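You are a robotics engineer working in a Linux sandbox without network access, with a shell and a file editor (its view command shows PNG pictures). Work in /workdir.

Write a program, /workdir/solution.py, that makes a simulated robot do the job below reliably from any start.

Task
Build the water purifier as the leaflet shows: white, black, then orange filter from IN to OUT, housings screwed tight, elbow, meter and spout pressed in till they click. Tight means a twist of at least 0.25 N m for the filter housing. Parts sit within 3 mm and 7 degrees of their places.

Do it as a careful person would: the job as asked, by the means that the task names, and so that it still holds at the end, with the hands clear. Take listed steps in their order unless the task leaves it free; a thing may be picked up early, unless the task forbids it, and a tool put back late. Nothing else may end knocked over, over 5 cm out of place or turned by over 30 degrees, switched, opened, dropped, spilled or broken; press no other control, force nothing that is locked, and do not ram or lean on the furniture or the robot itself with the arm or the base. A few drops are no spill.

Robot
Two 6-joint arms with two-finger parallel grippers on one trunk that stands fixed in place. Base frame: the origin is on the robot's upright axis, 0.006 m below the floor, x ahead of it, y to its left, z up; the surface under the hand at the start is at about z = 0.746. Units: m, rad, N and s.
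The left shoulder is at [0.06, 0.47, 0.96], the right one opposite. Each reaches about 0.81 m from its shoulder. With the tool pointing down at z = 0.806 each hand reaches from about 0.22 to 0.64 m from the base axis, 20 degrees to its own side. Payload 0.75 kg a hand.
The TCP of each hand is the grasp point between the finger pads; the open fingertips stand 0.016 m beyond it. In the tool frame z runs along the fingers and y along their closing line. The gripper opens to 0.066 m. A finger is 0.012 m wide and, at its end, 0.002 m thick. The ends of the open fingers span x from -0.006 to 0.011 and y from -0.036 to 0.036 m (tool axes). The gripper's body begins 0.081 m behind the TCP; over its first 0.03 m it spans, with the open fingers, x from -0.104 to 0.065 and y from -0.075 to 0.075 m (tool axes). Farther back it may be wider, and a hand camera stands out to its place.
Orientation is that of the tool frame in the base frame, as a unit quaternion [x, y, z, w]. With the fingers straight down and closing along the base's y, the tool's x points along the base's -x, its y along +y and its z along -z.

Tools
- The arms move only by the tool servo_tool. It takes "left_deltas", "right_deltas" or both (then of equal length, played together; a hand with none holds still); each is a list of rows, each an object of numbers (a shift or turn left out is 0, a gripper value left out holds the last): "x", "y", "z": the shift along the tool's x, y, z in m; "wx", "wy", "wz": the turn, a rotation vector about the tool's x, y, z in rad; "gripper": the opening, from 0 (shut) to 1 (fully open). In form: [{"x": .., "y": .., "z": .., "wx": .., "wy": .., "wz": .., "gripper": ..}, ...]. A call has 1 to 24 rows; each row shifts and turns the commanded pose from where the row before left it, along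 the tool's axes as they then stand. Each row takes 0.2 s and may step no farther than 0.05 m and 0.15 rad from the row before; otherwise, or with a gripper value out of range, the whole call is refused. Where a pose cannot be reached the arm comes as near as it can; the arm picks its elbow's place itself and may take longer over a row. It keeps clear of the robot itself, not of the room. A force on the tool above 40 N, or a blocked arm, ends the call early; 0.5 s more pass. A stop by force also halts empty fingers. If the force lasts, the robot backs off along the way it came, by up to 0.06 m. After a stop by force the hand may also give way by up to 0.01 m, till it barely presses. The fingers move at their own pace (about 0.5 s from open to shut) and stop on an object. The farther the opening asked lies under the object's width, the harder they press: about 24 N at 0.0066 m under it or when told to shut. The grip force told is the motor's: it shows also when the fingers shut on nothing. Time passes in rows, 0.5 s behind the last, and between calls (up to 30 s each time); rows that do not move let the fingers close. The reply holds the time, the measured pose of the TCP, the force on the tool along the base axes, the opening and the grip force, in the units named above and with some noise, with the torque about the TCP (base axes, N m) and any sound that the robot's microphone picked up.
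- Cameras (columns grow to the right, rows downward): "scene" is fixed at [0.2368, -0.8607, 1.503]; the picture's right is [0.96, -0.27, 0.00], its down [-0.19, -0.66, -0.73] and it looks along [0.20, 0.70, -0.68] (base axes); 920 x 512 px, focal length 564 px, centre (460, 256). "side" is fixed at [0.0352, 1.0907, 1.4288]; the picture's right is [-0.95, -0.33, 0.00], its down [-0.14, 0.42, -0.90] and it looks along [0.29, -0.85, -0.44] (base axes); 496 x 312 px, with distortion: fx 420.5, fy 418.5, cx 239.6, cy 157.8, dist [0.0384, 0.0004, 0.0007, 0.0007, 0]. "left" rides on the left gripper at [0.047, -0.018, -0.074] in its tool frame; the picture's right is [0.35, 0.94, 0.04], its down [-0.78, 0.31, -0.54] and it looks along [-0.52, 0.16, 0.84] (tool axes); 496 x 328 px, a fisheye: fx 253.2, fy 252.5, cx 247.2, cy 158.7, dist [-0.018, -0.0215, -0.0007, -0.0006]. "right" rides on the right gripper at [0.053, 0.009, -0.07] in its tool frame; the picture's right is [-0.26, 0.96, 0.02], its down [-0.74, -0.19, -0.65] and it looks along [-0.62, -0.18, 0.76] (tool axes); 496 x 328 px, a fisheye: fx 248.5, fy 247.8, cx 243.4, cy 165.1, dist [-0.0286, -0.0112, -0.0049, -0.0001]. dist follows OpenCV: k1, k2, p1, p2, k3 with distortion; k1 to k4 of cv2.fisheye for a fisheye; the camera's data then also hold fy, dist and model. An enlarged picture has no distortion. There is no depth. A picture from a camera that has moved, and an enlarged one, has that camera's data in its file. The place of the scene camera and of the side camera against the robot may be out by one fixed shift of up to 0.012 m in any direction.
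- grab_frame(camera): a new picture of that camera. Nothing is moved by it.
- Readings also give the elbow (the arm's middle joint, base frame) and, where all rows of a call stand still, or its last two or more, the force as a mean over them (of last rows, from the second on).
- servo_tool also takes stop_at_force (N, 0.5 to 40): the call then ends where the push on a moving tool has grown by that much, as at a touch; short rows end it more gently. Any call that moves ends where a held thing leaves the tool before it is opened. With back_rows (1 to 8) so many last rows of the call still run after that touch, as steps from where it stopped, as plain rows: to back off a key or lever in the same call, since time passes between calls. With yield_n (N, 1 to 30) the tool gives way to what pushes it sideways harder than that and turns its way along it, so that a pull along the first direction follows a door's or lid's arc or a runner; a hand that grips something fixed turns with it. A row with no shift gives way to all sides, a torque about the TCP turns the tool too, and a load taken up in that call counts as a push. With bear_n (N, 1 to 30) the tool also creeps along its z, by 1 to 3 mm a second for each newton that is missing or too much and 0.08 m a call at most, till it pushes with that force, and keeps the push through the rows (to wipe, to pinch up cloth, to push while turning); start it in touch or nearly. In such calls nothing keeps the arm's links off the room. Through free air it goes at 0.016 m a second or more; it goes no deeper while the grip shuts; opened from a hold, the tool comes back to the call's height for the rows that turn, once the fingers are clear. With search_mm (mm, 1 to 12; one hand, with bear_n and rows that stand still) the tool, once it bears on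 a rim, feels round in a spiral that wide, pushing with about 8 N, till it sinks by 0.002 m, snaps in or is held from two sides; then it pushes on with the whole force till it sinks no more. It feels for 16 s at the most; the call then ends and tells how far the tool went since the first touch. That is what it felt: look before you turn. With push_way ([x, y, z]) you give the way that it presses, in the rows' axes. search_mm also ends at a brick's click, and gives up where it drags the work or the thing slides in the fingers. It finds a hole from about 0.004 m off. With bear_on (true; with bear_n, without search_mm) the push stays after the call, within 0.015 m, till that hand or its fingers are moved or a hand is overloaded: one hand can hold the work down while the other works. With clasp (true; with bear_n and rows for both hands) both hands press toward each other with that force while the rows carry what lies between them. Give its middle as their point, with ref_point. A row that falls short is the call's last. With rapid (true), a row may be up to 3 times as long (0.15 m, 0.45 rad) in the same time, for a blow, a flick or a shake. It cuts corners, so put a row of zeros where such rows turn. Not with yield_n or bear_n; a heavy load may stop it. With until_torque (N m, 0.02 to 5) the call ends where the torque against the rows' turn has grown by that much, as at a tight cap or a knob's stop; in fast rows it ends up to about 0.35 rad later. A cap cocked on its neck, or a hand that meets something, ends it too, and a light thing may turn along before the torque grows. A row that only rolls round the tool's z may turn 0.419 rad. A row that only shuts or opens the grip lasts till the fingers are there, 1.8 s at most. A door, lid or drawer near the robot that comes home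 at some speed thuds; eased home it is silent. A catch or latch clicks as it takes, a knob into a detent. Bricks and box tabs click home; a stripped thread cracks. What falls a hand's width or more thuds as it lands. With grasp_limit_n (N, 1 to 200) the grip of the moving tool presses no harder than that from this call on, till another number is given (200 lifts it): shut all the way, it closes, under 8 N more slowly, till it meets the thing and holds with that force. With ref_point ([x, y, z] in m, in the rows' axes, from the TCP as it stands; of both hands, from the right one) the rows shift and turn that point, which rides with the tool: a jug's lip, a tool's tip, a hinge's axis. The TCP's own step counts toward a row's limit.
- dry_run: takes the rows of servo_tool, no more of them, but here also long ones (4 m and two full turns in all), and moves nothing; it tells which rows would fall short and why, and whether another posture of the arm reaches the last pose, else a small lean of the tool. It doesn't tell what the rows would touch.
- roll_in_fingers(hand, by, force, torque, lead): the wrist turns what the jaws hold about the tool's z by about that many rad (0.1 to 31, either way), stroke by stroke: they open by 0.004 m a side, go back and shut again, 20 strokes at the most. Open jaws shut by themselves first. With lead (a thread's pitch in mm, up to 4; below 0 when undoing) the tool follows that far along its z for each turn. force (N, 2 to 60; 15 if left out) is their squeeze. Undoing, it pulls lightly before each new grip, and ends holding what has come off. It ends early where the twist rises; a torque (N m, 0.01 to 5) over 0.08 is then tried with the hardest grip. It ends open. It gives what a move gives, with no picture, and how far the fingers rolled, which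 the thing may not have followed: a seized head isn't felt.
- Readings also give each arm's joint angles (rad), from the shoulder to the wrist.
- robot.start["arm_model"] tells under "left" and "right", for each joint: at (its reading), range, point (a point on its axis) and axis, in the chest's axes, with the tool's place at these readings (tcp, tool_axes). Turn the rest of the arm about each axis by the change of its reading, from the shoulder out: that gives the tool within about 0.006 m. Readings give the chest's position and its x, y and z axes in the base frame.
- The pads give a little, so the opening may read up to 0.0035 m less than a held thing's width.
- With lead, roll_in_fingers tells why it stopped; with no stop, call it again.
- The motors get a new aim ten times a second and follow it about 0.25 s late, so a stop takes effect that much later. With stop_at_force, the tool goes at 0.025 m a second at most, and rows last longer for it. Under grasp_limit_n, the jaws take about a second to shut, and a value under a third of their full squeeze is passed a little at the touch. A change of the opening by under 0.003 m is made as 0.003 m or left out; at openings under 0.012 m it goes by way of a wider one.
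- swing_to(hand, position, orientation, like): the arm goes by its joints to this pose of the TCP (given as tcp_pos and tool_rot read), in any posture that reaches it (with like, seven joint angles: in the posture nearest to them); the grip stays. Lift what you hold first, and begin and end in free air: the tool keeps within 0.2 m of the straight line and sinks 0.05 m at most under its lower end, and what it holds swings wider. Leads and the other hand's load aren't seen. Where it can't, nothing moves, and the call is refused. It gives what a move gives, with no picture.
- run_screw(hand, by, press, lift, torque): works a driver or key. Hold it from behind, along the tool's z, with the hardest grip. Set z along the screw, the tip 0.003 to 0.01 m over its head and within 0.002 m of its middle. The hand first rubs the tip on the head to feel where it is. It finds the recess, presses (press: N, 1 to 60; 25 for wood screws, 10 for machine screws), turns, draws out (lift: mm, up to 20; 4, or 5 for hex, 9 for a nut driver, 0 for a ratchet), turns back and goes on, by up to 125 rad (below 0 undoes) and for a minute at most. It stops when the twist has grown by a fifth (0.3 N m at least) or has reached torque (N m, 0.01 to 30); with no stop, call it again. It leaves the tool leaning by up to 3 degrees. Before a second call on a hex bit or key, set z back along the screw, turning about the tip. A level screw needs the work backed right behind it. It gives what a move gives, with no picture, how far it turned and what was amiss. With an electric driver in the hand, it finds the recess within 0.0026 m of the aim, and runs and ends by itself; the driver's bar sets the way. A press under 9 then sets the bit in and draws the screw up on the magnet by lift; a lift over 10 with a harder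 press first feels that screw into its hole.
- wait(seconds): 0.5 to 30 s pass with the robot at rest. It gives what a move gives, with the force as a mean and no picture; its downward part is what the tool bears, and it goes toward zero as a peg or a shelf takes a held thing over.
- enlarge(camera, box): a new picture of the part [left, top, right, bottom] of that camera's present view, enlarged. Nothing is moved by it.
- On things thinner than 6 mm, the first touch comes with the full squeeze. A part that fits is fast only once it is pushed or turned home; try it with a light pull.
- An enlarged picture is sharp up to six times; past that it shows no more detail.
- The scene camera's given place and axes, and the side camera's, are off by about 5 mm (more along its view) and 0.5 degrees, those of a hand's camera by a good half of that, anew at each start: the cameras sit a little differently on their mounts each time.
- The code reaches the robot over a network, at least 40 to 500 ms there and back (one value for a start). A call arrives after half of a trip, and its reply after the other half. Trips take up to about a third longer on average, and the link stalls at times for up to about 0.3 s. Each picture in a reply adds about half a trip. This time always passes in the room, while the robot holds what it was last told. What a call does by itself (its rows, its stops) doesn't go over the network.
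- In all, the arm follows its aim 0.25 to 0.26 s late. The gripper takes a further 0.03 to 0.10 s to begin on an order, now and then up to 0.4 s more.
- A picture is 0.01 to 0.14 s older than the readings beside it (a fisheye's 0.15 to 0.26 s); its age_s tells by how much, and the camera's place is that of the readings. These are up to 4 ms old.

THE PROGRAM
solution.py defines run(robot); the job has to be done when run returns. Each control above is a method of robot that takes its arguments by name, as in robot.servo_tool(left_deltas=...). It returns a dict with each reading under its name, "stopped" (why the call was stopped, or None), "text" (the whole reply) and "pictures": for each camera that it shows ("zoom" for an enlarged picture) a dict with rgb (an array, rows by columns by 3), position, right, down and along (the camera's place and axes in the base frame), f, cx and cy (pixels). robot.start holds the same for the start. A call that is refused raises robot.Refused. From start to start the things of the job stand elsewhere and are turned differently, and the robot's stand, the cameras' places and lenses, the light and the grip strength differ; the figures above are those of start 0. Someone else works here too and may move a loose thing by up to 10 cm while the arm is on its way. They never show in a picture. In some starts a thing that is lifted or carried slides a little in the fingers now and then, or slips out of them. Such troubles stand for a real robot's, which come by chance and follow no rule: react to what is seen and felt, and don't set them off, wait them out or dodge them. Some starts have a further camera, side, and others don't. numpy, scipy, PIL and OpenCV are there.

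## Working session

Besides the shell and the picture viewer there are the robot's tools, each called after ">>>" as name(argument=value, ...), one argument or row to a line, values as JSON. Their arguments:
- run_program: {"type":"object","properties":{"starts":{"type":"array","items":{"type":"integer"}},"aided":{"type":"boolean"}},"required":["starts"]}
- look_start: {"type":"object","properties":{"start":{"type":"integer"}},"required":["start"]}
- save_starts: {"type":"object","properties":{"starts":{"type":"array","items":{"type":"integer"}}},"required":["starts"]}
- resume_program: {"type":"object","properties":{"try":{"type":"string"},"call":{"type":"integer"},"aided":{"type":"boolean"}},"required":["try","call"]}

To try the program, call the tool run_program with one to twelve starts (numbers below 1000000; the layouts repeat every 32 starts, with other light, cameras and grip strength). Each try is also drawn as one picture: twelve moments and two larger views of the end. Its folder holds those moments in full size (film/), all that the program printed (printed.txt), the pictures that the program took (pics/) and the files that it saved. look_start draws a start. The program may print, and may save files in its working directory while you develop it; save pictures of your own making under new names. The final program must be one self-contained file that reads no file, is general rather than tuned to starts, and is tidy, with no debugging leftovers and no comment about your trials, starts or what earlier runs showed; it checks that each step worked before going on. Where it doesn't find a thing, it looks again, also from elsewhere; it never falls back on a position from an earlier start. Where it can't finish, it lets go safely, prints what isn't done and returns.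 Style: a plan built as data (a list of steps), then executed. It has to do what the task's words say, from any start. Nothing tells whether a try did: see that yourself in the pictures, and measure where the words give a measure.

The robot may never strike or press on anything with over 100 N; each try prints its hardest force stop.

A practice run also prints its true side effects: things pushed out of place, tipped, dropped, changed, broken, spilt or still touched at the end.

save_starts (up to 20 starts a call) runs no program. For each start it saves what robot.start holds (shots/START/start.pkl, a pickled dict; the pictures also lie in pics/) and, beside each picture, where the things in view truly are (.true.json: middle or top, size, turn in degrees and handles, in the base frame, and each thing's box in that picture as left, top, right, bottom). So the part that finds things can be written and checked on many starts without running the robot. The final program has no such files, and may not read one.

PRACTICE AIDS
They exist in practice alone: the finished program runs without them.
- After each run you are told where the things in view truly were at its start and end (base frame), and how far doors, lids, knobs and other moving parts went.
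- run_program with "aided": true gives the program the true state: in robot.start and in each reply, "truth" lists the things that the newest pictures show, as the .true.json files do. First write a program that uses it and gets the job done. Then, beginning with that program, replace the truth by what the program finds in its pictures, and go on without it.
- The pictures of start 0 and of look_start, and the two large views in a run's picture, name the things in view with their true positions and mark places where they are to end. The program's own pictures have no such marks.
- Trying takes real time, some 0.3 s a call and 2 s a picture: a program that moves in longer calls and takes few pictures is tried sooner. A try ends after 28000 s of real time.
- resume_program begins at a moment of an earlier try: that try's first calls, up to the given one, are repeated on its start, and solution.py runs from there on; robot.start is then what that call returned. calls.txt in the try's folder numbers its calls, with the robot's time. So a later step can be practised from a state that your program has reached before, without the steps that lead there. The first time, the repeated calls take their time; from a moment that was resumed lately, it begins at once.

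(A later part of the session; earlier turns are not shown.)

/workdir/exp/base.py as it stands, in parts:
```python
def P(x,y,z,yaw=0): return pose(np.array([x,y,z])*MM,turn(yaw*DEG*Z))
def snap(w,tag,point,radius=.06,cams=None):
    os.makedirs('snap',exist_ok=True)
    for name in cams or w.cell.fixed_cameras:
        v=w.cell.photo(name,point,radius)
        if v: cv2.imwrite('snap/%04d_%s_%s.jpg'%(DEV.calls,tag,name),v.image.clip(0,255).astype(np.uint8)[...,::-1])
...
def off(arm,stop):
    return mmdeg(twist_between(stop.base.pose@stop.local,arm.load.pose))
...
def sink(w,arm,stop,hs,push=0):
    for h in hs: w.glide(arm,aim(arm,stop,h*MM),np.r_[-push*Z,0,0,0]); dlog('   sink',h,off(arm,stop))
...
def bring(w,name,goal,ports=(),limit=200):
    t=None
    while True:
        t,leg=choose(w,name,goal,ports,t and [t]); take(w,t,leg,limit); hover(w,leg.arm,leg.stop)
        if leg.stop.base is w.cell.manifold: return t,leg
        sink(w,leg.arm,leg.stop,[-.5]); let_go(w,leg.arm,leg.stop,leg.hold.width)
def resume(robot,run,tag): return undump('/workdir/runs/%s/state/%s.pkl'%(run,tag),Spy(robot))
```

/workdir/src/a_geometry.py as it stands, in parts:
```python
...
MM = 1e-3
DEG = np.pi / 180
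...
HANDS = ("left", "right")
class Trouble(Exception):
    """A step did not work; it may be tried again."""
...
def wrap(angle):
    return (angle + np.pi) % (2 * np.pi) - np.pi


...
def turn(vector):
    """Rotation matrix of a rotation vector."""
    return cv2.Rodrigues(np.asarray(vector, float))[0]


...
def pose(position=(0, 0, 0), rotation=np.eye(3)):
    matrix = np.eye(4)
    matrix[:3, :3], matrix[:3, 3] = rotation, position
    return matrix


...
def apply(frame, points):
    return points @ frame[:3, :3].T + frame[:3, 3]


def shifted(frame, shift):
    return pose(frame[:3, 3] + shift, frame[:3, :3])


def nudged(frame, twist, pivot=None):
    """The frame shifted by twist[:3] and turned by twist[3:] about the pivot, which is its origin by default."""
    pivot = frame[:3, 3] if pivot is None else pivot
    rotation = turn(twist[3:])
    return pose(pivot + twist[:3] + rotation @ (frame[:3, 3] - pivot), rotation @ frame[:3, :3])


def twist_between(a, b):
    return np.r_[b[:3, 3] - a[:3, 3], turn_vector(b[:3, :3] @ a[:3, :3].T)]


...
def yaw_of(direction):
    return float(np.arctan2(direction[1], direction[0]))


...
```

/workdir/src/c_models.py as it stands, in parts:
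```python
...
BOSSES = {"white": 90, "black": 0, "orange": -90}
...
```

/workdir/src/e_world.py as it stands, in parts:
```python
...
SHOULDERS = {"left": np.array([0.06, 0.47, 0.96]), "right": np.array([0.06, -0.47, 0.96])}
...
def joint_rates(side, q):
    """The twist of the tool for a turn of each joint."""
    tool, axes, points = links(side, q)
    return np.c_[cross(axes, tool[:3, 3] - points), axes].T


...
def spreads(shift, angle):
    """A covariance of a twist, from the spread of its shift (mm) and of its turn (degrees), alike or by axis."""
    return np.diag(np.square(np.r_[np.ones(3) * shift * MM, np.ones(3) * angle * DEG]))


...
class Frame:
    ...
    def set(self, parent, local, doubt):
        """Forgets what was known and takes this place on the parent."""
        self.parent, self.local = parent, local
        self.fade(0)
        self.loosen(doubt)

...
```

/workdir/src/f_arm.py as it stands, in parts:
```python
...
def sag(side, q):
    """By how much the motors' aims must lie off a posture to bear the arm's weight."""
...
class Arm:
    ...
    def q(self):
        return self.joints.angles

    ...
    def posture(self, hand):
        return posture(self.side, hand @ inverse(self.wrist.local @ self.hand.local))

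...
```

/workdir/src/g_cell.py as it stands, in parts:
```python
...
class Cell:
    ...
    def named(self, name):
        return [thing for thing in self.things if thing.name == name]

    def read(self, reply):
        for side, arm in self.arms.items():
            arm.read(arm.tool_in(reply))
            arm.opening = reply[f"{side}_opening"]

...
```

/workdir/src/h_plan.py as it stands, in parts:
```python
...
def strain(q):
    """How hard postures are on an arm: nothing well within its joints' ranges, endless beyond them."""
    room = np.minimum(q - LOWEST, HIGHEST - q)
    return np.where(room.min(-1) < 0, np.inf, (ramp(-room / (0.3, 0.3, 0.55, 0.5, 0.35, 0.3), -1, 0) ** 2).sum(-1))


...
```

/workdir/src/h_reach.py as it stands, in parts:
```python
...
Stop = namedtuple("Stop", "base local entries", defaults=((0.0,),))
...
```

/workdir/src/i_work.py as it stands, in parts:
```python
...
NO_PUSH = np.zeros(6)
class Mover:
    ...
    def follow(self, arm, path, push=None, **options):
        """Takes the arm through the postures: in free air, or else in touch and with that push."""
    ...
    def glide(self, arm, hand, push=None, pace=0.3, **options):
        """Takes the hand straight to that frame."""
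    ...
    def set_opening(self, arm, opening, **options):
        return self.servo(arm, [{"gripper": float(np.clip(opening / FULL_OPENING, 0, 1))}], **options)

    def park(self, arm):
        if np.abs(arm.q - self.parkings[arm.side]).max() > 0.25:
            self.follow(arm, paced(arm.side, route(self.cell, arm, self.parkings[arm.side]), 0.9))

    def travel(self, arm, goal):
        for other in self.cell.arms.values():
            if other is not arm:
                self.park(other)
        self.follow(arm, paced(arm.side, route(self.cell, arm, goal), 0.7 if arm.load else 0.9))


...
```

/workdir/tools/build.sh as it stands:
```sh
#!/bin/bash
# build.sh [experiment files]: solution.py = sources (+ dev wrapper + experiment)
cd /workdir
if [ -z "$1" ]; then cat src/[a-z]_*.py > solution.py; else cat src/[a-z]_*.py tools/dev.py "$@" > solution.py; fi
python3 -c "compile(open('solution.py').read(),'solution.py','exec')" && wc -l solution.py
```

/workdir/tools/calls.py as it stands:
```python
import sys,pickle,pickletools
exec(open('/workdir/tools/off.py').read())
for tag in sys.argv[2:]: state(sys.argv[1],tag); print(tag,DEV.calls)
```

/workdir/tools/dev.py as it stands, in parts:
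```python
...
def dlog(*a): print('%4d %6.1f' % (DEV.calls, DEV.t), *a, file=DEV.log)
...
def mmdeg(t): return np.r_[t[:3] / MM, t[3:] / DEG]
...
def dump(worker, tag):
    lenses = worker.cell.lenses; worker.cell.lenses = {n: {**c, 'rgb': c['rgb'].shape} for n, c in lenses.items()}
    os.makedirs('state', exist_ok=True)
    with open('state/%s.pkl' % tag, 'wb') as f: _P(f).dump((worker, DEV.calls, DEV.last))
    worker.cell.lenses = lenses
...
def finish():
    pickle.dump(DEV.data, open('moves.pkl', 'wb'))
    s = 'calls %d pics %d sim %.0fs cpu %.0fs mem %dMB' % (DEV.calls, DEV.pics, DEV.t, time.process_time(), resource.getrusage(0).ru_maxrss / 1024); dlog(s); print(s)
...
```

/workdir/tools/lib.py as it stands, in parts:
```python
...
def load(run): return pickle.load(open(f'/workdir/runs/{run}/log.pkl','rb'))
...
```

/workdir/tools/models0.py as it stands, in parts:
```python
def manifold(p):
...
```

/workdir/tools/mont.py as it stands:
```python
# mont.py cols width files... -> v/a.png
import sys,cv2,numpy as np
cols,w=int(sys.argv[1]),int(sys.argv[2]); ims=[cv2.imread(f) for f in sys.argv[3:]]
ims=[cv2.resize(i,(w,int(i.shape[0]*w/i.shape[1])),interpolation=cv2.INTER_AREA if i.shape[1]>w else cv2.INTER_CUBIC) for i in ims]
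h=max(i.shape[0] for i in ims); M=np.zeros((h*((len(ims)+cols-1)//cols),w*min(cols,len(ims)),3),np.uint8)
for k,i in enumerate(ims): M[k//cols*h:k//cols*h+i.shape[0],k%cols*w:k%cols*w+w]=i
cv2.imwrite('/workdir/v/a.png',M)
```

View /workdir/v/a.png

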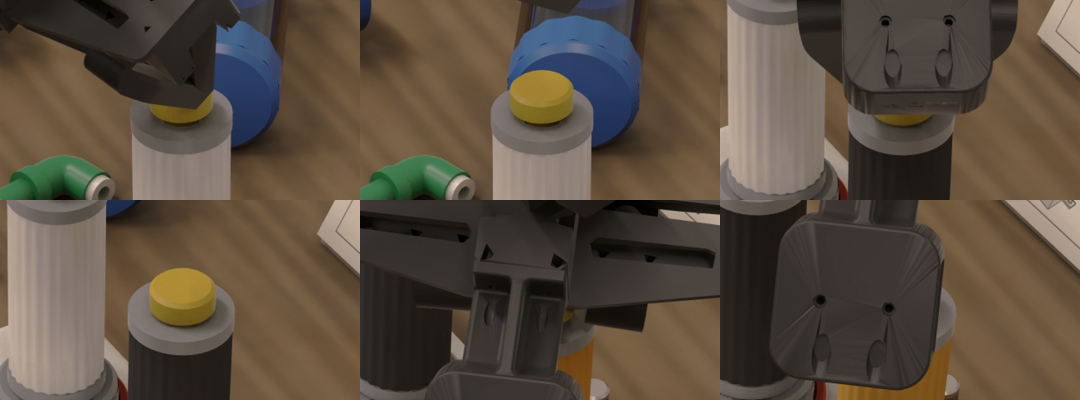

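```bash
cd /workdir
cat > /tmp/k.py <<'EOF'
exec(open('/workdir/tools/off.py').read())
for runs in (['011_start3','012_start3','013_start3'],['008_start1'],['008_start5'],['008_start7']):
    D=[d for r in runs for d in pickle.load(open(f'/workdir/runs/{r}/moves.pkl','rb'))]
    for side in HANDS:
        A=[];B=[];S=[]
        for d in D:
            if d['side']!=side: continue
            J=joint_rates(side,d['q']); tau=-J.T@np.r_[d['F'],d['T']]; lag=posture(side,d['cmd'])-d['q']
            A.append(lag-sag(side,d['q'])); B.append(tau); S.append(sag(side,d['q']))
        A,B,S=map(np.array,(A,B,S))
        if len(A)<8: continue
        out=[]
        for j in range(6):
            M=np.c_[B[:,j],np.ones(len(A))]; k,res=np.linalg.lstsq(M,A[:,j],rcond=None)[:2]
            out.append('K%4.0f(r%.2f f%.2f)'%(1/k[0],np.corrcoef(A[:,j],B[:,j])[0,1],np.median(np.abs(B[:,j]))))
        print(runs[0],side,len(A),' '.join(out))
EOF
python3 /tmp/k.py; grep -A22 '^ 303' runs/013_start3/log.txt | grep move | cut -c1-140; python3 tools/calls.py 013_start3 plugs
```

```text
011_start3 left 14 K1268(r0.29 f0.44) K 143(r0.74 f0.88) K 213(r0.77 f1.14) K-164(r-0.45 f0.32) K 925(r0.24 f0.80) K -37(r-0.29 f0.05)
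011_start3 right 153 K 665(r0.21 f0.20) K 285(r0.71 f1.77) K 347(r0.68 f1.27) K 201(r0.26 f0.13) K8840(r0.02 f0.31) K 112(r0.08 f0.04)
008_start1 left 9 K1524(r0.36 f0.82) K 898(r0.05 f0.70) K 348(r0.93 f2.68) K 784(r0.09 f0.19) K-1195(r-0.47 f1.90) K 256(r0.04 f0.02)
008_start1 right 8 K2221(r0.12 f0.54) K 256(r0.18 f0.95) K 307(r0.96 f2.80) K-239(r-0.28 f0.15) K-1892(r-0.29 f1.91) K-154(r-0.09 f0.05)
008_start5 left 9 K1038(r0.27 f0.44) K-193(r-0.20 f0.61) K 307(r0.93 f2.68) K  76(r0.58 f0.11) K-1109(r-0.55 f1.75) K 406(r0.03 f0.03)
008_start5 right 8 K 446(r0.45 f0.30) K -71(r-0.81 f0.28) K 460(r0.94 f2.85) K-183(r-0.58 f0.17) K-1166(r-0.53 f1.63) K  31(r0.42 f0.03)
008_start7 left 9 K4907(r0.07 f0.30) K -85(r-0.58 f0.57) K 384(r0.83 f2.56) K-1263(r-0.05 f0.17) K-1208(r-0.46 f2.19) K -58(r-0.35 f0.04)
008_start7 right 8 K1048(r0.29 f0.40) K-269(r-0.31 f0.51) K 337(r0.87 f2.53) K 186(r0.36 f0.11) K-502(r-0.66 f1.24) K-2481(r-0.01 f0.04)
 303  448.3   move right 1 err [-0.3 -0.1  0.4  0.1 -0.  -0.1] F [0.1 0.  4.2] T [-0.18, 0.13, -0.05] op 22.3 
 304  449.6   move right 1 err [-0.4  0.6  1.   0.2 -0.   0.1] F [1.6 2.  4.1] T [-0.09, 0.16, -0.06] op 22.3 push [0. 0. 0.]
 305  450.9   move right 1 err [ 0.2  0.9  3.7  0.2 -0.4  0.1] F [0.9 1.5 7.1] T [-0.18, 0.17, -0.06] op 22.3 push [0. 0. 0.]
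 306  452.2   move right 1 err [ 0.8  1.6  4.8  0.4 -0.7  0.4] F [3.4 4.8 8. ] T [-0.17, 0.11, -0.06] op 22.3 push [0. 0. 0.]
 307  453.5   move right 1 err [ 0.9  1.6  6.4  0.4 -0.7  0.4] F [ 4.   6.5 11. ] T [-0.24, 0.04, -0.03] op 22.3 push [0. 0. 0.]
 308  454.8   move right 1 err [ 0.9  1.6  8.4  0.4 -0.7  0.4] F [-2.7 -2.2  9.7] T [-0.21, -0.03, 0.01] op 22.3 push [0. 0. 0.]
 311  458.8   move right 5 err [ 1.3 -1.6 -3.1 -0.3 -0.1 -0.2] F [ 1.8  2.2 -4.7] T [0.11, -0.2, 0.02] op 38.2 
 319  476.0   move right 50 err [-0.9  1.3 -0.5  0.2  0.1  0.4] F [-0.5  0.6  3.8] T [-0.14, 0.17, 0.04] op 38.2 
 321  478.4   move right 3 err [-0.2  0.4  0.4  0.1  0.1  0. ] F [0.7 0.2 4.3] T [-0.06, 0.22, 0.03] op 38.2 
plugs 381
```

```bash
cd /workdir && cat > exp/e1.py <<'EOF'
def run(robot):
    w=resume(robot,'013_start3','plugs'); c=w.cell; arm=c.arms['right']
    def H(p,tilt,flip,daz=0):
        az=yaw_of(p-SHOULDERS['right'])+daz*DEG; R=turn(az*Z)@turn((180-tilt)*DEG*Y)@turn(flip*np.pi*Z)
        tips=np.array([(8.45,0,16.3),(-1.55,0,16.3)])*MM@R.T; tip=tips.mean(0) if tilt==0 else tips[tips[:,2].argmin()]
        return pose(p-tip,R)
    try:
        w.set_opening(arm,0)
        for (x,y,z),tilt,daz in (((0,90,123),35,0),((0,0,121),20,0),((0,-90,123),0,0),((-60,-50,0),45,40)):
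            p=apply(c.manifold.pose,np.array([x,y,z])*MM); h=H(p,tilt,0,daz)
            w.travel(arm,arm.posture(shifted(h,.03*Z)))
            for b in (.012,.005,.001): w.glide(arm,shifted(h,b*Z))
            for f in (3,6,10,15,20,25,30):
                h1=h.copy(); h1[2,3]=min(arm.hand.pose[2,3],h[2,3])-.001
                r=w.glide(arm,h1,np.r_[-f*Z,0,0,0]); dlog('PRESS',f,mmdeg(twist_between(h,arm.hand.pose)),r['right_contact_force'])
                if r['stopped']: break
            w.glide(arm,shifted(h,.03*Z),NO_PUSH)
        w.park(arm)
        for y in BOSSES.values(): snap(w,'plug',apply(c.manifold.pose,np.array([0,y,115])*MM),.03,['scene'])
        for t in c.named('plug'): t.set(c.manifold,P(0,90*round(t.local[1,3]/.09),102.5),spreads(1,1))
        dump(w,'pressed')
    except Exception: traceback.print_exc()
    finish()
EOF
tools/build.sh exp/base.py exp/e1.py
```

```text
1931 solution.py
```

>>> resume_program(
  try="013_start3",
  call=381,
)

```text
start 3: the program ran to its end; ended at 657 s after 55 calls; force stops 2, the hardest at 52 N; side effects: none; picture: runs/014_start3/film.png
truly, at the start (base frame, m): sealing ring middle [0.323, -0.09, 0.765], turned -86.0 degrees; white filter middle [0.424, -0.435, 0.796], turned -17.0 degrees; filter plug middle [0.467, -0.328, 0.757], turned -79.0 degrees; sealing ring middle [0.324, -0.177, 0.765], turned 71.0 degrees; black filter middle [0.644, -0.181, 0.796], turned 19.0 degrees; filter plug middle [0.496, -0.297, 0.757], turned 31.0 degrees; sealing ring middle [0.327, -0.265, 0.765], turned 92.0 degrees; orange filter middle [0.576, -0.345, 0.796], turned -93.0 degrees; filter plug middle [0.668, -0.335, 0.757], turned 20.0 degrees; inlet strainer middle [0.585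, -0.109, 0.757], turned -106.0 degrees; flow restrictor middle [0.604, -0.267, 0.757], turned -158.0 degrees; filter housing middle [0.374, 0.369, 0.778], turned 157.0 degrees; filter housing middle [0.6, 0.188, 0.778], turned 62.0 degrees; filter housing middle [0.452, 0.257, 0.778], turned 12.0 degrees; inlet elbow middle [0.492, 0.127, 0.758], turned 112.0 degrees; pressure meter middle [0.505, 0.364, 0.769], turned 4.0 degrees
truly, at the end (base frame, m): sealing ring middle [0.494, -0.009, 0.781], turned -61.0 degrees; white filter middle [0.495, -0.01, 0.842], turned 140.0 degrees; filter plug middle [0.495, -0.011, 0.89], turned -130.0 degrees; sealing ring middle [0.517, -0.188, 0.781], turned 179.0 degrees; black filter middle [0.505, -0.099, 0.842], turned 97.0 degrees; filter plug middle [0.504, -0.101, 0.89], turned 49.0 degrees; sealing ring middle [0.506, -0.098, 0.781], turned 48.0 degrees; orange filter middle [0.516, -0.188, 0.842], turned -75.0 degrees; filter plug middle [0.515, -0.189, 0.89], turned 88.0 degrees; inlet strainer middle [0.585, -0.109, 0.757], turned -106.0 degrees; flow restrictor middle [0.604, -0.267, 0.757], turned -158.0 degrees; filter housing middle [0.374, 0.369, 0.778], turned 157.0 degrees; filter housing middle [0.6, 0.188, 0.778], turned 62.0 degrees; filter housing middle [0.452, 0.257, 0.778], turned 12.0 degrees; inlet elbow middle [0.492, 0.127, 0.758], turned 112.0 degrees; pressure meter middle [0.505, 0.364, 0.769], turned 4.0 degrees
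calls 436 pics 3 sim 655s cpu 1s mem 105MB
```

```bash
cd /workdir && cut -c1-130 runs/014_start3/log.txt | grep -v ' move \|manifold True' | cut -c1-4,12- | head -150; python3 tools/mont.py 3 360 runs/014_start3/snap/*; sed -i "s/for runs in (.*):/for runs in (sys.argv[1:],):/" /tmp/k.py; python3 /tmp/k.py 014_start3
```

```text
 388 PRESS 3 [ 0.4  0.4  0.9  0.1 -0.3  0.1] [1.9, 1.1, 8.7]
 389 PRESS 6 [ 0.1  0.2  0.6  0.  -0.3  0.2] [0.7, 0.6, 11.8]
 390 PRESS 10 [-0.8 -1.1 -1.3 -0.5  0.3  0.1] [-3.5, -4.0, 10.3]
 391 PRESS 15 [-0.6 -1.  -1.7 -0.4  0.2  0. ] [6.4, 5.5, 19.9]
 392 PRESS 20 [-0.7 -0.9 -1.9 -0.4  0.1  0.1] [10.9, 10.9, 28.9]
 393 PRESS 25 [-1.2 -1.5 -2.8 -0.5  0.4  0.1] [5.0, 5.2, 32.1]
 394 STOPPED stopped in row 2 (right hand): the force on the tool passed its limit at 44 N (the readings are from after the
 394 PRESS 30 [-2.  -1.2 -1.4 -0.5  0.3  0.2] [0.2, 0.1, 0.0]
 400 PRESS 3 [ 0.8 -0.1  0.8  0.2 -0.3  0. ] [4.5, 3.3, 12.8]
 401 PRESS 6 [-0.1 -0.9 -0.1 -0.2 -0.  -0. ] [2.8, 1.8, 13.0]
 402 PRESS 10 [-0.6 -1.5 -0.9 -0.4  0.  -0.1] [-3.9, -3.3, 14.3]
 403 PRESS 15 [-0.4 -1.4 -1.1 -0.4  0.4 -0.1] [-8.1, -5.6, 16.4]
 404 PRESS 20 [-2.4 -3.2 -0.9 -0.6  0.5 -0.1] [8.1, 7.2, 19.1]
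 405 PRESS 25 [-1.6 -3.1 -1.  -0.6  0.4 -0.1] [-5.1, -2.6, 26.5]
 406 PRESS 30 [-1.6 -3.1 -1.1 -0.6  0.4 -0.1] [-0.6, -1.5, 31.1]
 412 PRESS 3 [-0.3  0.7 -1.8 -0.   0.  -0.1] [15.0, 10.2, 3.5]
 413 PRESS 6 [-0.7  1.  -2.   0.2 -0.3  0.1] [12.8, 8.1, 6.4]
 414 PRESS 10 [-0.7  1.1 -3.6 -0.   0.   0.2] [-5.6, -3.0, 12.7]
 415 PRESS 15 [-0.6  1.1 -3.7 -0.   0.   0.2] [0.7, 2.0, 22.1]
 416 PRESS 20 [-0.5  1.1 -3.9  0.  -0.1  0.1] [8.6, 5.8, 32.7]
 417 PRESS 25 [-0.5  1.  -3.9  0.  -0.1  0.1] [-2.1, -0.7, 33.8]
 418 PRESS 30 [-0.5  1.  -3.9  0.  -0.1  0.1] [-4.3, -0.9, 37.4]
 424 PRESS 3 [ 0.6  0.4  0.7  0.  -0.2 -0.4] [1.8, -1.9, 10.0]
 425 PRESS 6 [ 0.6  0.4  0.7  0.1 -0.1 -0.5] [-6.8, -4.5, 13.2]
 426 PRESS 10 [ 0.7  0.4  0.6 -0.  -0.  -0.3] [-7.3, -4.5, 18.1]
 427 PRESS 15 [ 0.7  0.5  0.5 -0.  -0.  -0.3] [-5.2, -3.5, 23.1]
 428 PRESS 20 [ 0.9  0.5  0.3  0.  -0.2 -0.3] [-6.9, -6.3, 30.7]
 429 PRESS 25 [ 1.   0.4  0.3 -0.2 -0.2 -0.4] [-7.2, -4.6, 38.0]
 430 STOPPED stopped in row 2 (right hand): the force on the tool passed its limit at 52 N (the readings are from after the
 430 PRESS 30 [ 0.5  0.4  0.8  0.1 -0.1 -0.3] [-2.7, -0.6, 2.5]
 436 calls 436 pics 3 sim 655s cpu 1s mem 105MB
014_start3 right 49 K 297(r0.46 f0.30) K 248(r0.96 f3.90) K 299(r0.93 f2.50) K  64(r0.84 f0.11) K 181(r0.79 f0.85) K  62(r0.22 f0.03)
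```

View /workdir/v/a.png

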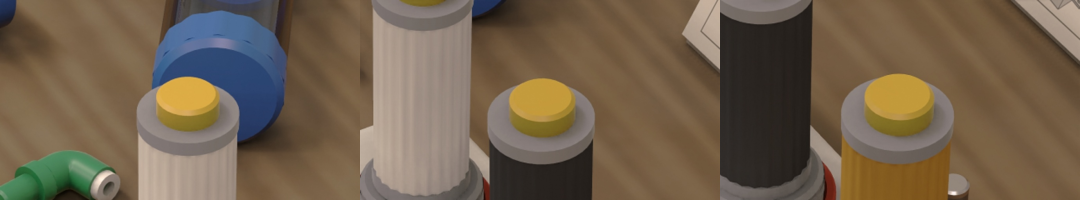

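```bash
cd /workdir
grep STOPPED runs/014_start3/log.txt | head -1; sed -i 's/STIFFNESS = .*/STIFFNESS = np.array([200.0, 285, 270, 75, 56, 20])/' src/f_arm.py
cat > exp/e1.py <<'EOF'
def run(robot):
    w=resume(robot,'014_start3','pressed'); c=w.cell
    try:
        t,leg=bring(w,'housing',Stop(c.manifold,P(0,-90,10),(.11,.006))); arm=leg.arm
        sink(w,arm,leg.stop,[4,0,-3,-6,-9]); snap(w,'housing',apply(c.manifold.pose,np.array([0,-.09,.01])),.04)
        dump(w,'housing')
    except Exception: traceback.print_exc()
    finish()
EOF
tools/build.sh exp/base.py exp/e1.py
```

```text
 394  590.5 STOPPED stopped in row 2 (right hand): the force on the tool passed its limit at 44 N (the readings are from after the stop); the commanded pose is now the measured one
1916 solution.py
```

>>> resume_program(
  try="014_start3",
  call=436,
)

```text
start 3: the program ran to its end; ended at 764 s after 67 calls; force stops 2, the hardest at 52 N; side effects: housing is still touched; picture: runs/015_start3/film.png
truly, at the start (base frame, m): sealing ring middle [0.323, -0.09, 0.765], turned -86.0 degrees; white filter middle [0.424, -0.435, 0.796], turned -17.0 degrees; filter plug middle [0.467, -0.328, 0.757], turned -79.0 degrees; sealing ring middle [0.324, -0.177, 0.765], turned 71.0 degrees; black filter middle [0.644, -0.181, 0.796], turned 19.0 degrees; filter plug middle [0.496, -0.297, 0.757], turned 31.0 degrees; sealing ring middle [0.327, -0.265, 0.765], turned 92.0 degrees; orange filter middle [0.576, -0.345, 0.796], turned -93.0 degrees; filter plug middle [0.668, -0.335, 0.757], turned 20.0 degrees; inlet strainer middle [0.585, -0.109, 0.757], turned -106.0 degrees; flow restrictor middle [0.604, -0.267, 0.757], turned -158.0 degrees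; filter housing middle [0.374, 0.369, 0.778], turned 157.0 degrees; filter housing middle [0.6, 0.188, 0.778], turned 62.0 degrees; filter housing middle [0.452, 0.257, 0.778], turned 12.0 degrees; inlet elbow middle [0.492, 0.127, 0.758], turned 112.0 degrees; pressure meter middle [0.505, 0.364, 0.769], turned 4.0 degrees
truly, at the end (base frame, m): sealing ring middle [0.494, -0.009, 0.781], turned -61.0 degrees; white filter middle [0.495, -0.01, 0.842], turned 140.0 degrees; filter plug middle [0.495, -0.011, 0.89], turned -130.0 degrees; sealing ring middle [0.517, -0.188, 0.781], turned 179.0 degrees; black filter middle [0.505, -0.099, 0.842], turned 97.0 degrees; filter plug middle [0.504, -0.101, 0.89], turned 49.0 degrees; sealing ring middle [0.506, -0.098, 0.781], turned 48.0 degrees; orange filter middle [0.516, -0.188, 0.842], turned -75.0 degrees; filter plug middle [0.515, -0.189, 0.89], turned 88.0 degrees; inlet strainer middle [0.585, -0.109, 0.757], turned -106.0 degrees; flow restrictor middle [0.604, -0.267, 0.757], turned -158.0 degrees; filter housing middle [0.374, 0.369, 0.778], turned 157.0 degrees; filter housing middle [0.6, 0.188, 0.778], turned 62.0 degrees; filter housing middle [0.517, -0.188, 0.851], turned -48.0 degrees; inlet elbow middle [0.492, 0.127, 0.758], turned 112.0 degrees; pressure meter middle [0.505, 0.364, 0.769], turned 4.0 degrees
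calls 503 pics 23 sim 763s cpu 4s mem 141MB
```

```bash
cd /workdir && cut -c1-130 runs/015_start3/log.txt | grep -v ' move \|manifold True' | cut -c1-4,12- | head -150; python3 tools/mont.py 3 400 runs/015_start3/snap/*
```

```text
 436 CHOSE housing 4.2 left tilt 40 [342.5  -2.7   0. ]
 440    see left housing True e0.94 c0.61 s1.00 [ 1.7 -3.   0.9  0.   0.  -0.1]
 442    see left housing True e0.92 c0.58 s1.00 [ 0.2  0.3  0.4 -0.2 -0.   0. ]
 446 closed 58.2 32.9 58.6
 447 lifted 58.2
 448    see left housing True e0.95 c0.77 s1.00 [ 0.5 -0.2 -0.4  0.1  0.   0.1]
 453    see left housing True e0.96 c0.42 s1.00 [ 0.  -0.1  0.1  0.   0.  -0. ]
 454    see scene housing True e0.93 c0.85 s0.91 [ 0.4  1.   0.8 -0.3 -0.   0. ]
 455    see side housing True e0.94 c0.79 s0.92 [-0.1 -0.1 -0.8 -0.2  0.  -0. ]
 456    off [-1.3  0.7  8.   0.   0.4 -0.2]
 457    off [-0.   0.9  4.4 -0.  -0.  -0.1]
 458    off [ 0.7  0.2  1.3 -0.1 -0.2 -0.1]
 459    sink -0.5 [ 0.8 -0.6  0.8 -0.2  0.   0.3]
 462    see left housing True e0.94 c0.53 s0.87 [ 0.3  0.1 -0.4  0.4  0.1 -0.2]
 463    see scene housing True e0.93 c0.71 s0.99 [ 0.4  0.7  0.7 -0.4  0.1 -0.1]
 464    see side housing True e0.90 c0.63 s0.98 [ 0.  -0.1 -0.5 -0.2  0.  -0.1]
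 464 LEFT housing [-146.3  111.9  -30.3    0.1    0.1]
 464 CHOSE housing 2.0 right tilt 10 [  0. -90.  10.]
 470    see right housing True e0.80 c0.35 s1.00 [ 1.1  0.8  1.2 -0.3 -0.1 -0. ]
 472    see right housing True e0.83 c0.35 s1.00 [-0.2  0.3  0.1 -0.  -0.  -0. ]
 476 closed 58.2 32.7 58.6
 477 lifted 58.2
 478    see right housing True e0.80 c0.49 s1.00 [ 0.5  1.6  0.2 -0.5 -0.1 -0. ]
 483    see right housing True e0.82 c0.65 s1.00 [-1.6 -0.5  1.  -0.1 -0.6 -0.6]
 484    see scene housing True e0.96 c0.72 s0.74 [-1.9  0.1 -0.2 -0.1 -0.2  0.4]
 485    see side housing True e0.95 c0.57 s0.86 [-0.2  0.  -0.6 -0.2 -0.1  0.1]
 486    off [ -0.4  -0.3 118.6  -0.1   0.1   0. ]
 487    off [ -0.7   1.  115.    0.1   0.2   0.1]
 488    off [  0.    1.2 112.3   0.1   0.2  -0. ]
 491    see right housing True e0.92 c0.56 s1.00 [ 0.2 -0.9  0.2  0.3  0.1  0. ]
 492    see scene housing True e0.91 c0.72 s0.69 [-0.6  0.1 -0.   0.1 -0.   0.1]
 493    see side housing True e0.87 c0.65 s0.87 [-0.3  0.2 -0.3 -0.1 -0.1  0.1]
 494    off [-0.7 -1.  13.2 -0.2  0.2  0.1]
 495    off [-0.4  0.1  9.  -0.  -0.1  0.2]
 496    off [-0.8 -0.   8.8 -0.1 -0.  -0.1]
 497    sink 4 [ 1.2  0.9  5.9  0.2 -0.3 -0. ]
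 498    sink 0 [ 0.8  0.4  0.9  0.2 -0.3 -0.1]
 499    sink -3 [ 1.1  0.4  0.7  0.2 -0.3 -0.1]
 500    sink -6 [ 1.3  0.5  0.7  0.2 -0.4 -0.1]
 501    sink -9 [ 1.7  1.   0.6  0.4 -0.5 -0.2]
 503 calls 503 pics 23 sim 763s cpu 4s mem 141MB
```

```bash
cd /workdir
cat > exp/e1.py <<'EOF'
def run(robot):
    w=resume(robot,'015_start3','housing'); c=w.cell; arm=c.arms['right']; t=arm.load
    try:
        axis=apply(c.manifold.pose,np.array([0,-.09,0])); H0=shifted(arm.hand.pose,np.r_[axis[:2]-t.pose[:2,3],0]); zoff=H0[2,3]-t.pose[2,3]
        def H(a,z): h=nudged(H0,np.r_[0,0,0,0,0,a*DEG],axis); h[2,3]=z; return h
        As=np.arange(-180,181,10); q=arm.posture(np.array([H(a,H0[2,3]) for a in As])); dlog([(int(a),round(float(s),1),int(x[5]/DEG)) for a,s,x in zip(As,strain(q),q)])
        def arc(a0,a1,push,**k):
            z=arm.hand.pose[2,3]; n=int(abs(a1-a0)/7)+1
            return w.follow(arm,arm.posture(np.array([H(a,z) for a in np.linspace(a0,a1,n+1)[1:]])),push,**k)
        ok=np.isfinite(strain(q)); i=j=18
        while i>0 and ok[i-1] and np.abs(q[i-1]-q[i]).max()<.6: i-=1
        while j<36 and ok[j+1] and np.abs(q[j+1]-q[j]).max()<.6: j+=1
        lo,hi=As[i]+10,As[j]-10; dlog('range',lo,hi); a=0; total=0
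        for stroke in range(7):
            while a>lo:
                b=max(a-40,lo); r=arc(a,b,np.r_[0,0,-4,0,0,0],until_torque=.5)
                got=wrap(yaw_of(arm.hand.pose[:3,1])-yaw_of(H0[:3,1])-b*DEG)/DEG; total+=a-b; a=b
                dlog('TURN',total,'lag %.1f'%got,'z %.1f'%((arm.hand.pose[2,3]-zoff-axis[2])/MM),r['right_wrist_torque'],r['right_contact_force'],r['right_opening'])
                if r['stopped']: dlog(r['text']); raise Trouble('tight')
            w.set_opening(arm,66*MM); arc(a,hi,None); a=hi; w.set_opening(arm,0)
    except Exception: traceback.print_exc()
    snap(w,'housing',axis+.01*Z,.04); dump(w,'tight')
    finish()
EOF
tools/build.sh exp/base.py exp/e1.py
```

```text
1931 solution.py
```

>>> resume_program(
  try="015_start3",
  call=503,
)

```text
start 3: the program ran to its end; ended at 979 s after 82 calls; force stops 0; side effects: filter is still touched; picture: runs/016_start3/film.png
truly, at the start (base frame, m): sealing ring middle [0.323, -0.09, 0.765], turned -86.0 degrees; white filter middle [0.424, -0.435, 0.796], turned -17.0 degrees; filter plug middle [0.467, -0.328, 0.757], turned -79.0 degrees; sealing ring middle [0.324, -0.177, 0.765], turned 71.0 degrees; black filter middle [0.644, -0.181, 0.796], turned 19.0 degrees; filter plug middle [0.496, -0.297, 0.757], turned 31.0 degrees; sealing ring middle [0.327, -0.265, 0.765], turned 92.0 degrees; orange filter middle [0.576, -0.345, 0.796], turned -93.0 degrees; filter plug middle [0.668, -0.335, 0.757], turned 20.0 degrees; inlet strainer middle [0.585, -0.109, 0.757], turned -106.0 degrees; flow restrictor middle [0.604, -0.267, 0.757], turned -158.0 degrees; filter housing middle [0.374, 0.369, 0.778], turned 157.0 degrees; filter housing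 middle [0.6, 0.188, 0.778], turned 62.0 degrees; filter housing middle [0.452, 0.257, 0.778], turned 12.0 degrees; inlet elbow middle [0.492, 0.127, 0.758], turned 112.0 degrees; pressure meter middle [0.505, 0.364, 0.769], turned 4.0 degrees
truly, at the end (base frame, m): sealing ring middle [0.494, -0.009, 0.781], turned -61.0 degrees; white filter middle [0.495, -0.01, 0.842], turned 140.0 degrees; filter plug middle [0.495, -0.011, 0.89], turned -130.0 degrees; sealing ring middle [0.517, -0.188, 0.781], turned 179.0 degrees; black filter middle [0.505, -0.099, 0.842], turned 97.0 degrees; filter plug middle [0.504, -0.101, 0.89], turned 49.0 degrees; sealing ring middle [0.506, -0.098, 0.781], turned 48.0 degrees; orange filter middle [0.516, -0.188, 0.842], turned 152.0 degrees; filter plug middle [0.516, -0.187, 0.89], turned -63.0 degrees; inlet strainer middle [0.585, -0.109, 0.757], turned -106.0 degrees; flow restrictor middle [0.604, -0.267, 0.757], turned -158.0 degrees; filter housing middle [0.374, 0.369, 0.778], turned 157.0 degrees; filter housing middle [0.6, 0.188, 0.778], turned 62.0 degrees; filter housing middle [0.437, 0.288, 0.778], turned 102.0 degrees; inlet elbow middle [0.492, 0.127, 0.758], turned 112.0 degrees; pressure meter middle [0.505, 0.364, 0.769], turned 4.0 degrees
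calls 585 pics 2 sim 978s cpu 1s mem 99MB
```

```bash
cd /workdir && cut -c1-400 runs/016_start3/log.txt | grep -v ' move \|manifold True' | cut -c1-4,12- | head -90; python3 tools/mont.py 2 400 runs/015_start3/snap/* runs/016_start3/snap/*
```

```text
 503 [(-180, inf, 175), (-170, 0.8, 165), (-160, 0.2, 156), (-150, 0.1, 146), (-140, 0.0, 137), (-130, 0.0, 128), (-120, 0.0, 118), (-110, 0.0, 109), (-100, 0.0, 100), (-90, 0.0, 90), (-80, 0.0, 80), (-70, 0.0, 70), (-60, 0.0, 60), (-50, 0.0, 49), (-40, 0.0, 38), (-30, 0.0, 27), (-20, 0.0, 16), (-10, 0.0, 4), (0, 0.0, -6), (10, 0.0, -17), (20, 0.0, -29), (30, 0.0, -40), (40, 0.0, -50), (50,
 503 range -160 150
 504 TURN 40 lag 0.1 z 21.2 [0.16, -0.15, 0.02] [-7.1, -5.2, 5.4] 0.0
 505 TURN 80 lag 0.0 z 22.7 [0.2, -0.12, 0.02] [-11.0, -8.6, -0.6] 0.0
 506 TURN 120 lag 0.1 z 24.9 [0.09, -0.19, 0.07] [-13.4, -9.2, -1.7] 0.0
 507 TURN 160 lag 0.1 z 27.5 [0.05, -0.23, 0.0] [-15.4, -9.5, -3.9] 0.0
 512 TURN 200 lag 0.1 z 30.7 [-0.22, 0.13, 0.06] [19.8, 10.5, 1.6] 0.0
 513 TURN 240 lag 0.3 z 26.4 [-0.09, 0.23, 0.06] [16.6, 7.8, 0.2] 0.0
 514 TURN 280 lag 0.1 z 21.5 [-0.05, 0.13, 0.06] [13.3, 6.8, -0.3] 0.0
 515 TURN 320 lag -0.1 z 21.4 [-0.06, 0.25, 0.02] [11.9, 6.5, 2.0] 0.0
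 516 TURN 360 lag -0.3 z 21.5 [0.2, -0.13, 0.01] [-9.1, -7.7, 1.4] 0.0
 517 TURN 400 lag -0.3 z 21.8 [0.17, -0.15, 0.05] [-11.3, -8.5, 2.3] 0.0
 518 TURN 440 lag -0.3 z 22.3 [-0.01, -0.11, 0.03] [-8.7, -7.9, 2.6] 0.0
 519 TURN 470 lag 0.3 z 22.2 [0.0, -0.23, 0.05] [-15.6, -9.9, 0.4] 0.0
 524 TURN 510 lag -0.0 z 22.1 [-0.26, 0.13, 0.11] [16.6, 8.3, 4.7] 0.0
 525 TURN 550 lag 0.0 z 21.4 [-0.23, 0.03, 0.11] [14.9, 6.8, 2.7] 0.0
 526 TURN 590 lag -0.1 z 21.8 [-0.08, 0.21, 0.07] [13.1, 7.0, 2.9] 0.0
 527 TURN 630 lag -0.2 z 22.2 [0.01, 0.11, -0.02] [10.9, 4.7, 1.8] 0.0
 528 TURN 670 lag -0.2 z 22.2 [0.14, -0.13, 0.03] [-8.2, -6.1, 3.1] 0.0
 529 TURN 710 lag -0.3 z 22.1 [0.17, -0.13, 0.01] [-9.6, -7.9, 2.3] 0.0
 530 TURN 750 lag -0.1 z 22.4 [0.05, -0.27, 0.05] [-13.0, -8.3, 2.4] 0.0
 531 TURN 780 lag -0.0 z 22.3 [-0.16, 0.03, 0.02] [0.0, -1.3, 6.8] 0.0
 536 TURN 820 lag 0.3 z 16.1 [-0.06, 0.2, 0.08] [17.1, 9.6, 3.1] 0.0223
 537 TURN 860 lag 0.3 z 16.2 [-0.12, 0.15, 0.13] [14.5, 7.3, 3.1] 0.0223
 538 TURN 900 lag -0.0 z 16.0 [0.06, 0.1, 0.03] [10.5, 5.0, 2.2] 0.0223
 539 TURN 940 lag 0.4 z 15.7 [-0.03, 0.29, 0.04] [10.8, 6.7, 3.1] 0.0223
 540 TURN 980 lag 0.2 z 15.6 [0.22, -0.12, 0.06] [-8.7, -4.6, 2.8] 0.0223
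 541 TURN 1020 lag 0.8 z 15.5 [0.18, -0.1, 0.07] [-8.8, -5.9, 2.6] 0.0223
 542 TURN 1060 lag 0.5 z 15.7 [0.07, -0.31, 0.07] [-11.6, -6.9, 0.8] 0.0223
 543 TURN 1090 lag 0.7 z 15.8 [-0.12, -0.03, 0.1] [-4.8, -2.6, 5.3] 0.0223
 548 TURN 1130 lag 0.2 z 13.2 [-0.23, 0.13, 0.15] [17.9, 8.9, 4.0] 0.0223
 549 TURN 1170 lag 0.3 z 12.9 [-0.12, 0.09, 0.12] [12.3, 5.1, 2.5] 0.0223
 550 TURN 1210 lag 0.1 z 12.7 [-0.03, 0.21, 0.1] [12.7, 6.0, 3.1] 0.0223
 551 TURN 1250 lag 0.3 z 12.8 [0.0, 0.26, 0.06] [10.9, 6.8, 2.3] 0.0223
 552 TURN 1290 lag 0.7 z 13.0 [0.14, -0.15, 0.1] [-7.9, -6.2, 3.8] 0.0223
 553 TURN 1330 lag 0.4 z 13.0 [0.16, -0.23, 0.09] [-10.0, -6.2, 2.9] 0.0223
 554 TURN 1370 lag 0.3 z 12.9 [0.04, -0.28, 0.09] [-12.6, -8.0, 2.8] 0.0223
 555 TURN 1400 lag 0.4 z 12.8 [-0.07, -0.18, 0.07] [-7.5, -5.0, 2.5] 0.0223
 560 TURN 1440 lag 0.0 z 9.9 [-0.25, 0.16, 0.12] [16.7, 8.6, 4.3] 0.0368
 561 TURN 1480 lag 0.1 z 9.7 [-0.23, 0.19, 0.14] [13.0, 5.7, 3.7] 0.0368
 562 TURN 1520 lag 0.2 z 9.6 [0.0, 0.4, 0.1] [10.8, 5.7, 3.4] 0.0368
 563 TURN 1560 lag 0.4 z 9.6 [0.05, 0.11, 0.05] [8.0, 5.6, 2.1] 0.0368
 564 TURN 1600 lag 0.3 z 9.6 [0.19, -0.21, 0.05] [-8.6, -5.6, 3.7] 0.0368
 565 TURN 1640 lag 0.7 z 9.1 [0.06, -0.11, 0.1] [-6.1, -3.3, 3.8] 0.0368
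 566 TURN 1680 lag 0.7 z 9.2 [0.1, -0.33, 0.08] [-10.8, -6.2, 3.0] 0.0368
 567 TURN 1710 lag 0.4 z 9.5 [0.1, -0.31, 0.1] [-12.6, -7.6, 2.9] 0.0368
 572 TURN 1750 lag 0.3 z 3.7 [-0.11, 0.19, 0.14] [17.0, 8.7, 4.3] 0.038
 573 TURN 1790 lag 0.4 z 3.4 [-0.13, 0.1, 0.14] [14.5, 7.4, 3.7] 0.038
 574 TURN 1830 lag 0.0 z 3.3 [-0.08, 0.27, 0.07] [11.2, 4.8, 3.7] 0.038
 575 TURN 1870 lag 0.2 z 3.7 [0.04, 0.14, -0.03] [5.3, 3.0, -0.4] 0.038
 576 TURN 1910 lag 0.7 z 3.6 [0.12, -0.22, 0.07] [-9.7, -6.0, 4.8] 0.038
 577 TURN 1950 lag 0.7 z 3.3 [0.07, -0.19, 0.08] [-9.8, -7.3, 3.3] 0.038
 578 TURN 1990 lag 0.4 z 3.5 [0.03, -0.24, 0.06] [-10.9, -7.6, 2.7] 0.038
 579 TURN 2020 lag 0.5 z 3.6 [0.03, -0.27, 0.07] [-13.3, -8.4, 3.1] 0.038
 585 calls 585 pics 2 sim 978s cpu 1s mem 99MB
```

View /workdir/v/a.png

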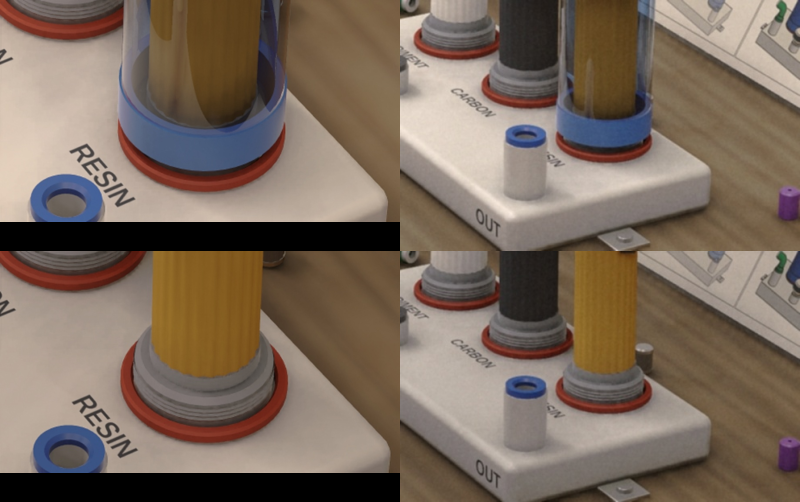

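```bash
cd /workdir
python3 - <<'EOF'
s=open('exp/e1.py').read()
s=s.replace("""w=resume(robot,'015_start3','housing'); c=w.cell; arm=c.arms['right']; t=arm.load
    try:
""","""w=resume(robot,'014_start3','pressed'); c=w.cell
    try:
        t,leg=bring(w,'housing',Stop(c.manifold,P(0,-90,10),(.11,.006))); arm=leg.arm
        sink(w,arm,leg.stop,[3,-1,-4])
""").replace("dlog([(int(a),round(float(s),1),int(x[5]/DEG)) for a,s,x in zip(As,strain(q),q)])","").replace("range(7)","range(5)").replace("b=max(a-40,lo)","b=max(a-50,lo)")
s=s.replace("if r['stopped']: dlog","if r['stopped'] or arm.opening<.05: dlog")
open('exp/e1.py','w').write(s)
EOF
tools/build.sh exp/base.py exp/e1.py
```

```text
1933 solution.py
```

>>> resume_program(
  try="014_start3",
  call=436,
)

```text
start 3: the program ran to its end; ended at 880 s after 106 calls; force stops 0; side effects: housing is still touched; picture: runs/017_start3/film.png
truly, at the start (base frame, m): sealing ring middle [0.323, -0.09, 0.765], turned -86.0 degrees; white filter middle [0.424, -0.435, 0.796], turned -17.0 degrees; filter plug middle [0.467, -0.328, 0.757], turned -79.0 degrees; sealing ring middle [0.324, -0.177, 0.765], turned 71.0 degrees; black filter middle [0.644, -0.181, 0.796], turned 19.0 degrees; filter plug middle [0.496, -0.297, 0.757], turned 31.0 degrees; sealing ring middle [0.327, -0.265, 0.765], turned 92.0 degrees; orange filter middle [0.576, -0.345, 0.796], turned -93.0 degrees; filter plug middle [0.668, -0.335, 0.757], turned 20.0 degrees; inlet strainer middle [0.585, -0.109, 0.757], turned -106.0 degrees; flow restrictor middle [0.604, -0.267, 0.757], turned -158.0 degrees; filter housing middle [0.374, 0.369, 0.778], turned 157.0 degrees; filter housing middle [0.6,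 0.188, 0.778], turned 62.0 degrees; filter housing middle [0.452, 0.257, 0.778], turned 12.0 degrees; inlet elbow middle [0.492, 0.127, 0.758], turned 112.0 degrees; pressure meter middle [0.505, 0.364, 0.769], turned 4.0 degrees
truly, at the end (base frame, m): sealing ring middle [0.494, -0.009, 0.781], turned -61.0 degrees; white filter middle [0.495, -0.01, 0.842], turned 140.0 degrees; filter plug middle [0.495, -0.011, 0.89], turned -130.0 degrees; sealing ring middle [0.517, -0.188, 0.781], turned 179.0 degrees; black filter middle [0.505, -0.099, 0.842], turned 97.0 degrees; filter plug middle [0.504, -0.101, 0.89], turned 49.0 degrees; sealing ring middle [0.506, -0.098, 0.781], turned 48.0 degrees; orange filter middle [0.516, -0.188, 0.842], turned -75.0 degrees; filter plug middle [0.515, -0.189, 0.89], turned 88.0 degrees; inlet strainer middle [0.585, -0.109, 0.757], turned -106.0 degrees; flow restrictor middle [0.604, -0.267, 0.757], turned -158.0 degrees; filter housing middle [0.374, 0.369, 0.778], turned 157.0 degrees; filter housing middle [0.6, 0.188, 0.778], turned 62.0 degrees; filter housing middle [0.516, -0.188, 0.845], turned 106.0 degrees; inlet elbow middle [0.492, 0.127, 0.758], turned 112.0 degrees; pressure meter middle [0.505, 0.364, 0.769], turned 4.0 degrees
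Traceback (most recent call last):
  File "solution.py", line 1929, in run
    if r['stopped'] or arm.opening<.05: dlog(r['text']); raise Trouble('tight')
                                                         ^^^^^^^^^^^^^^^^^^^^^^
<run_path>.Trouble: tight
calls 542 pics 23 sim 878s cpu 4s mem 140MB
```

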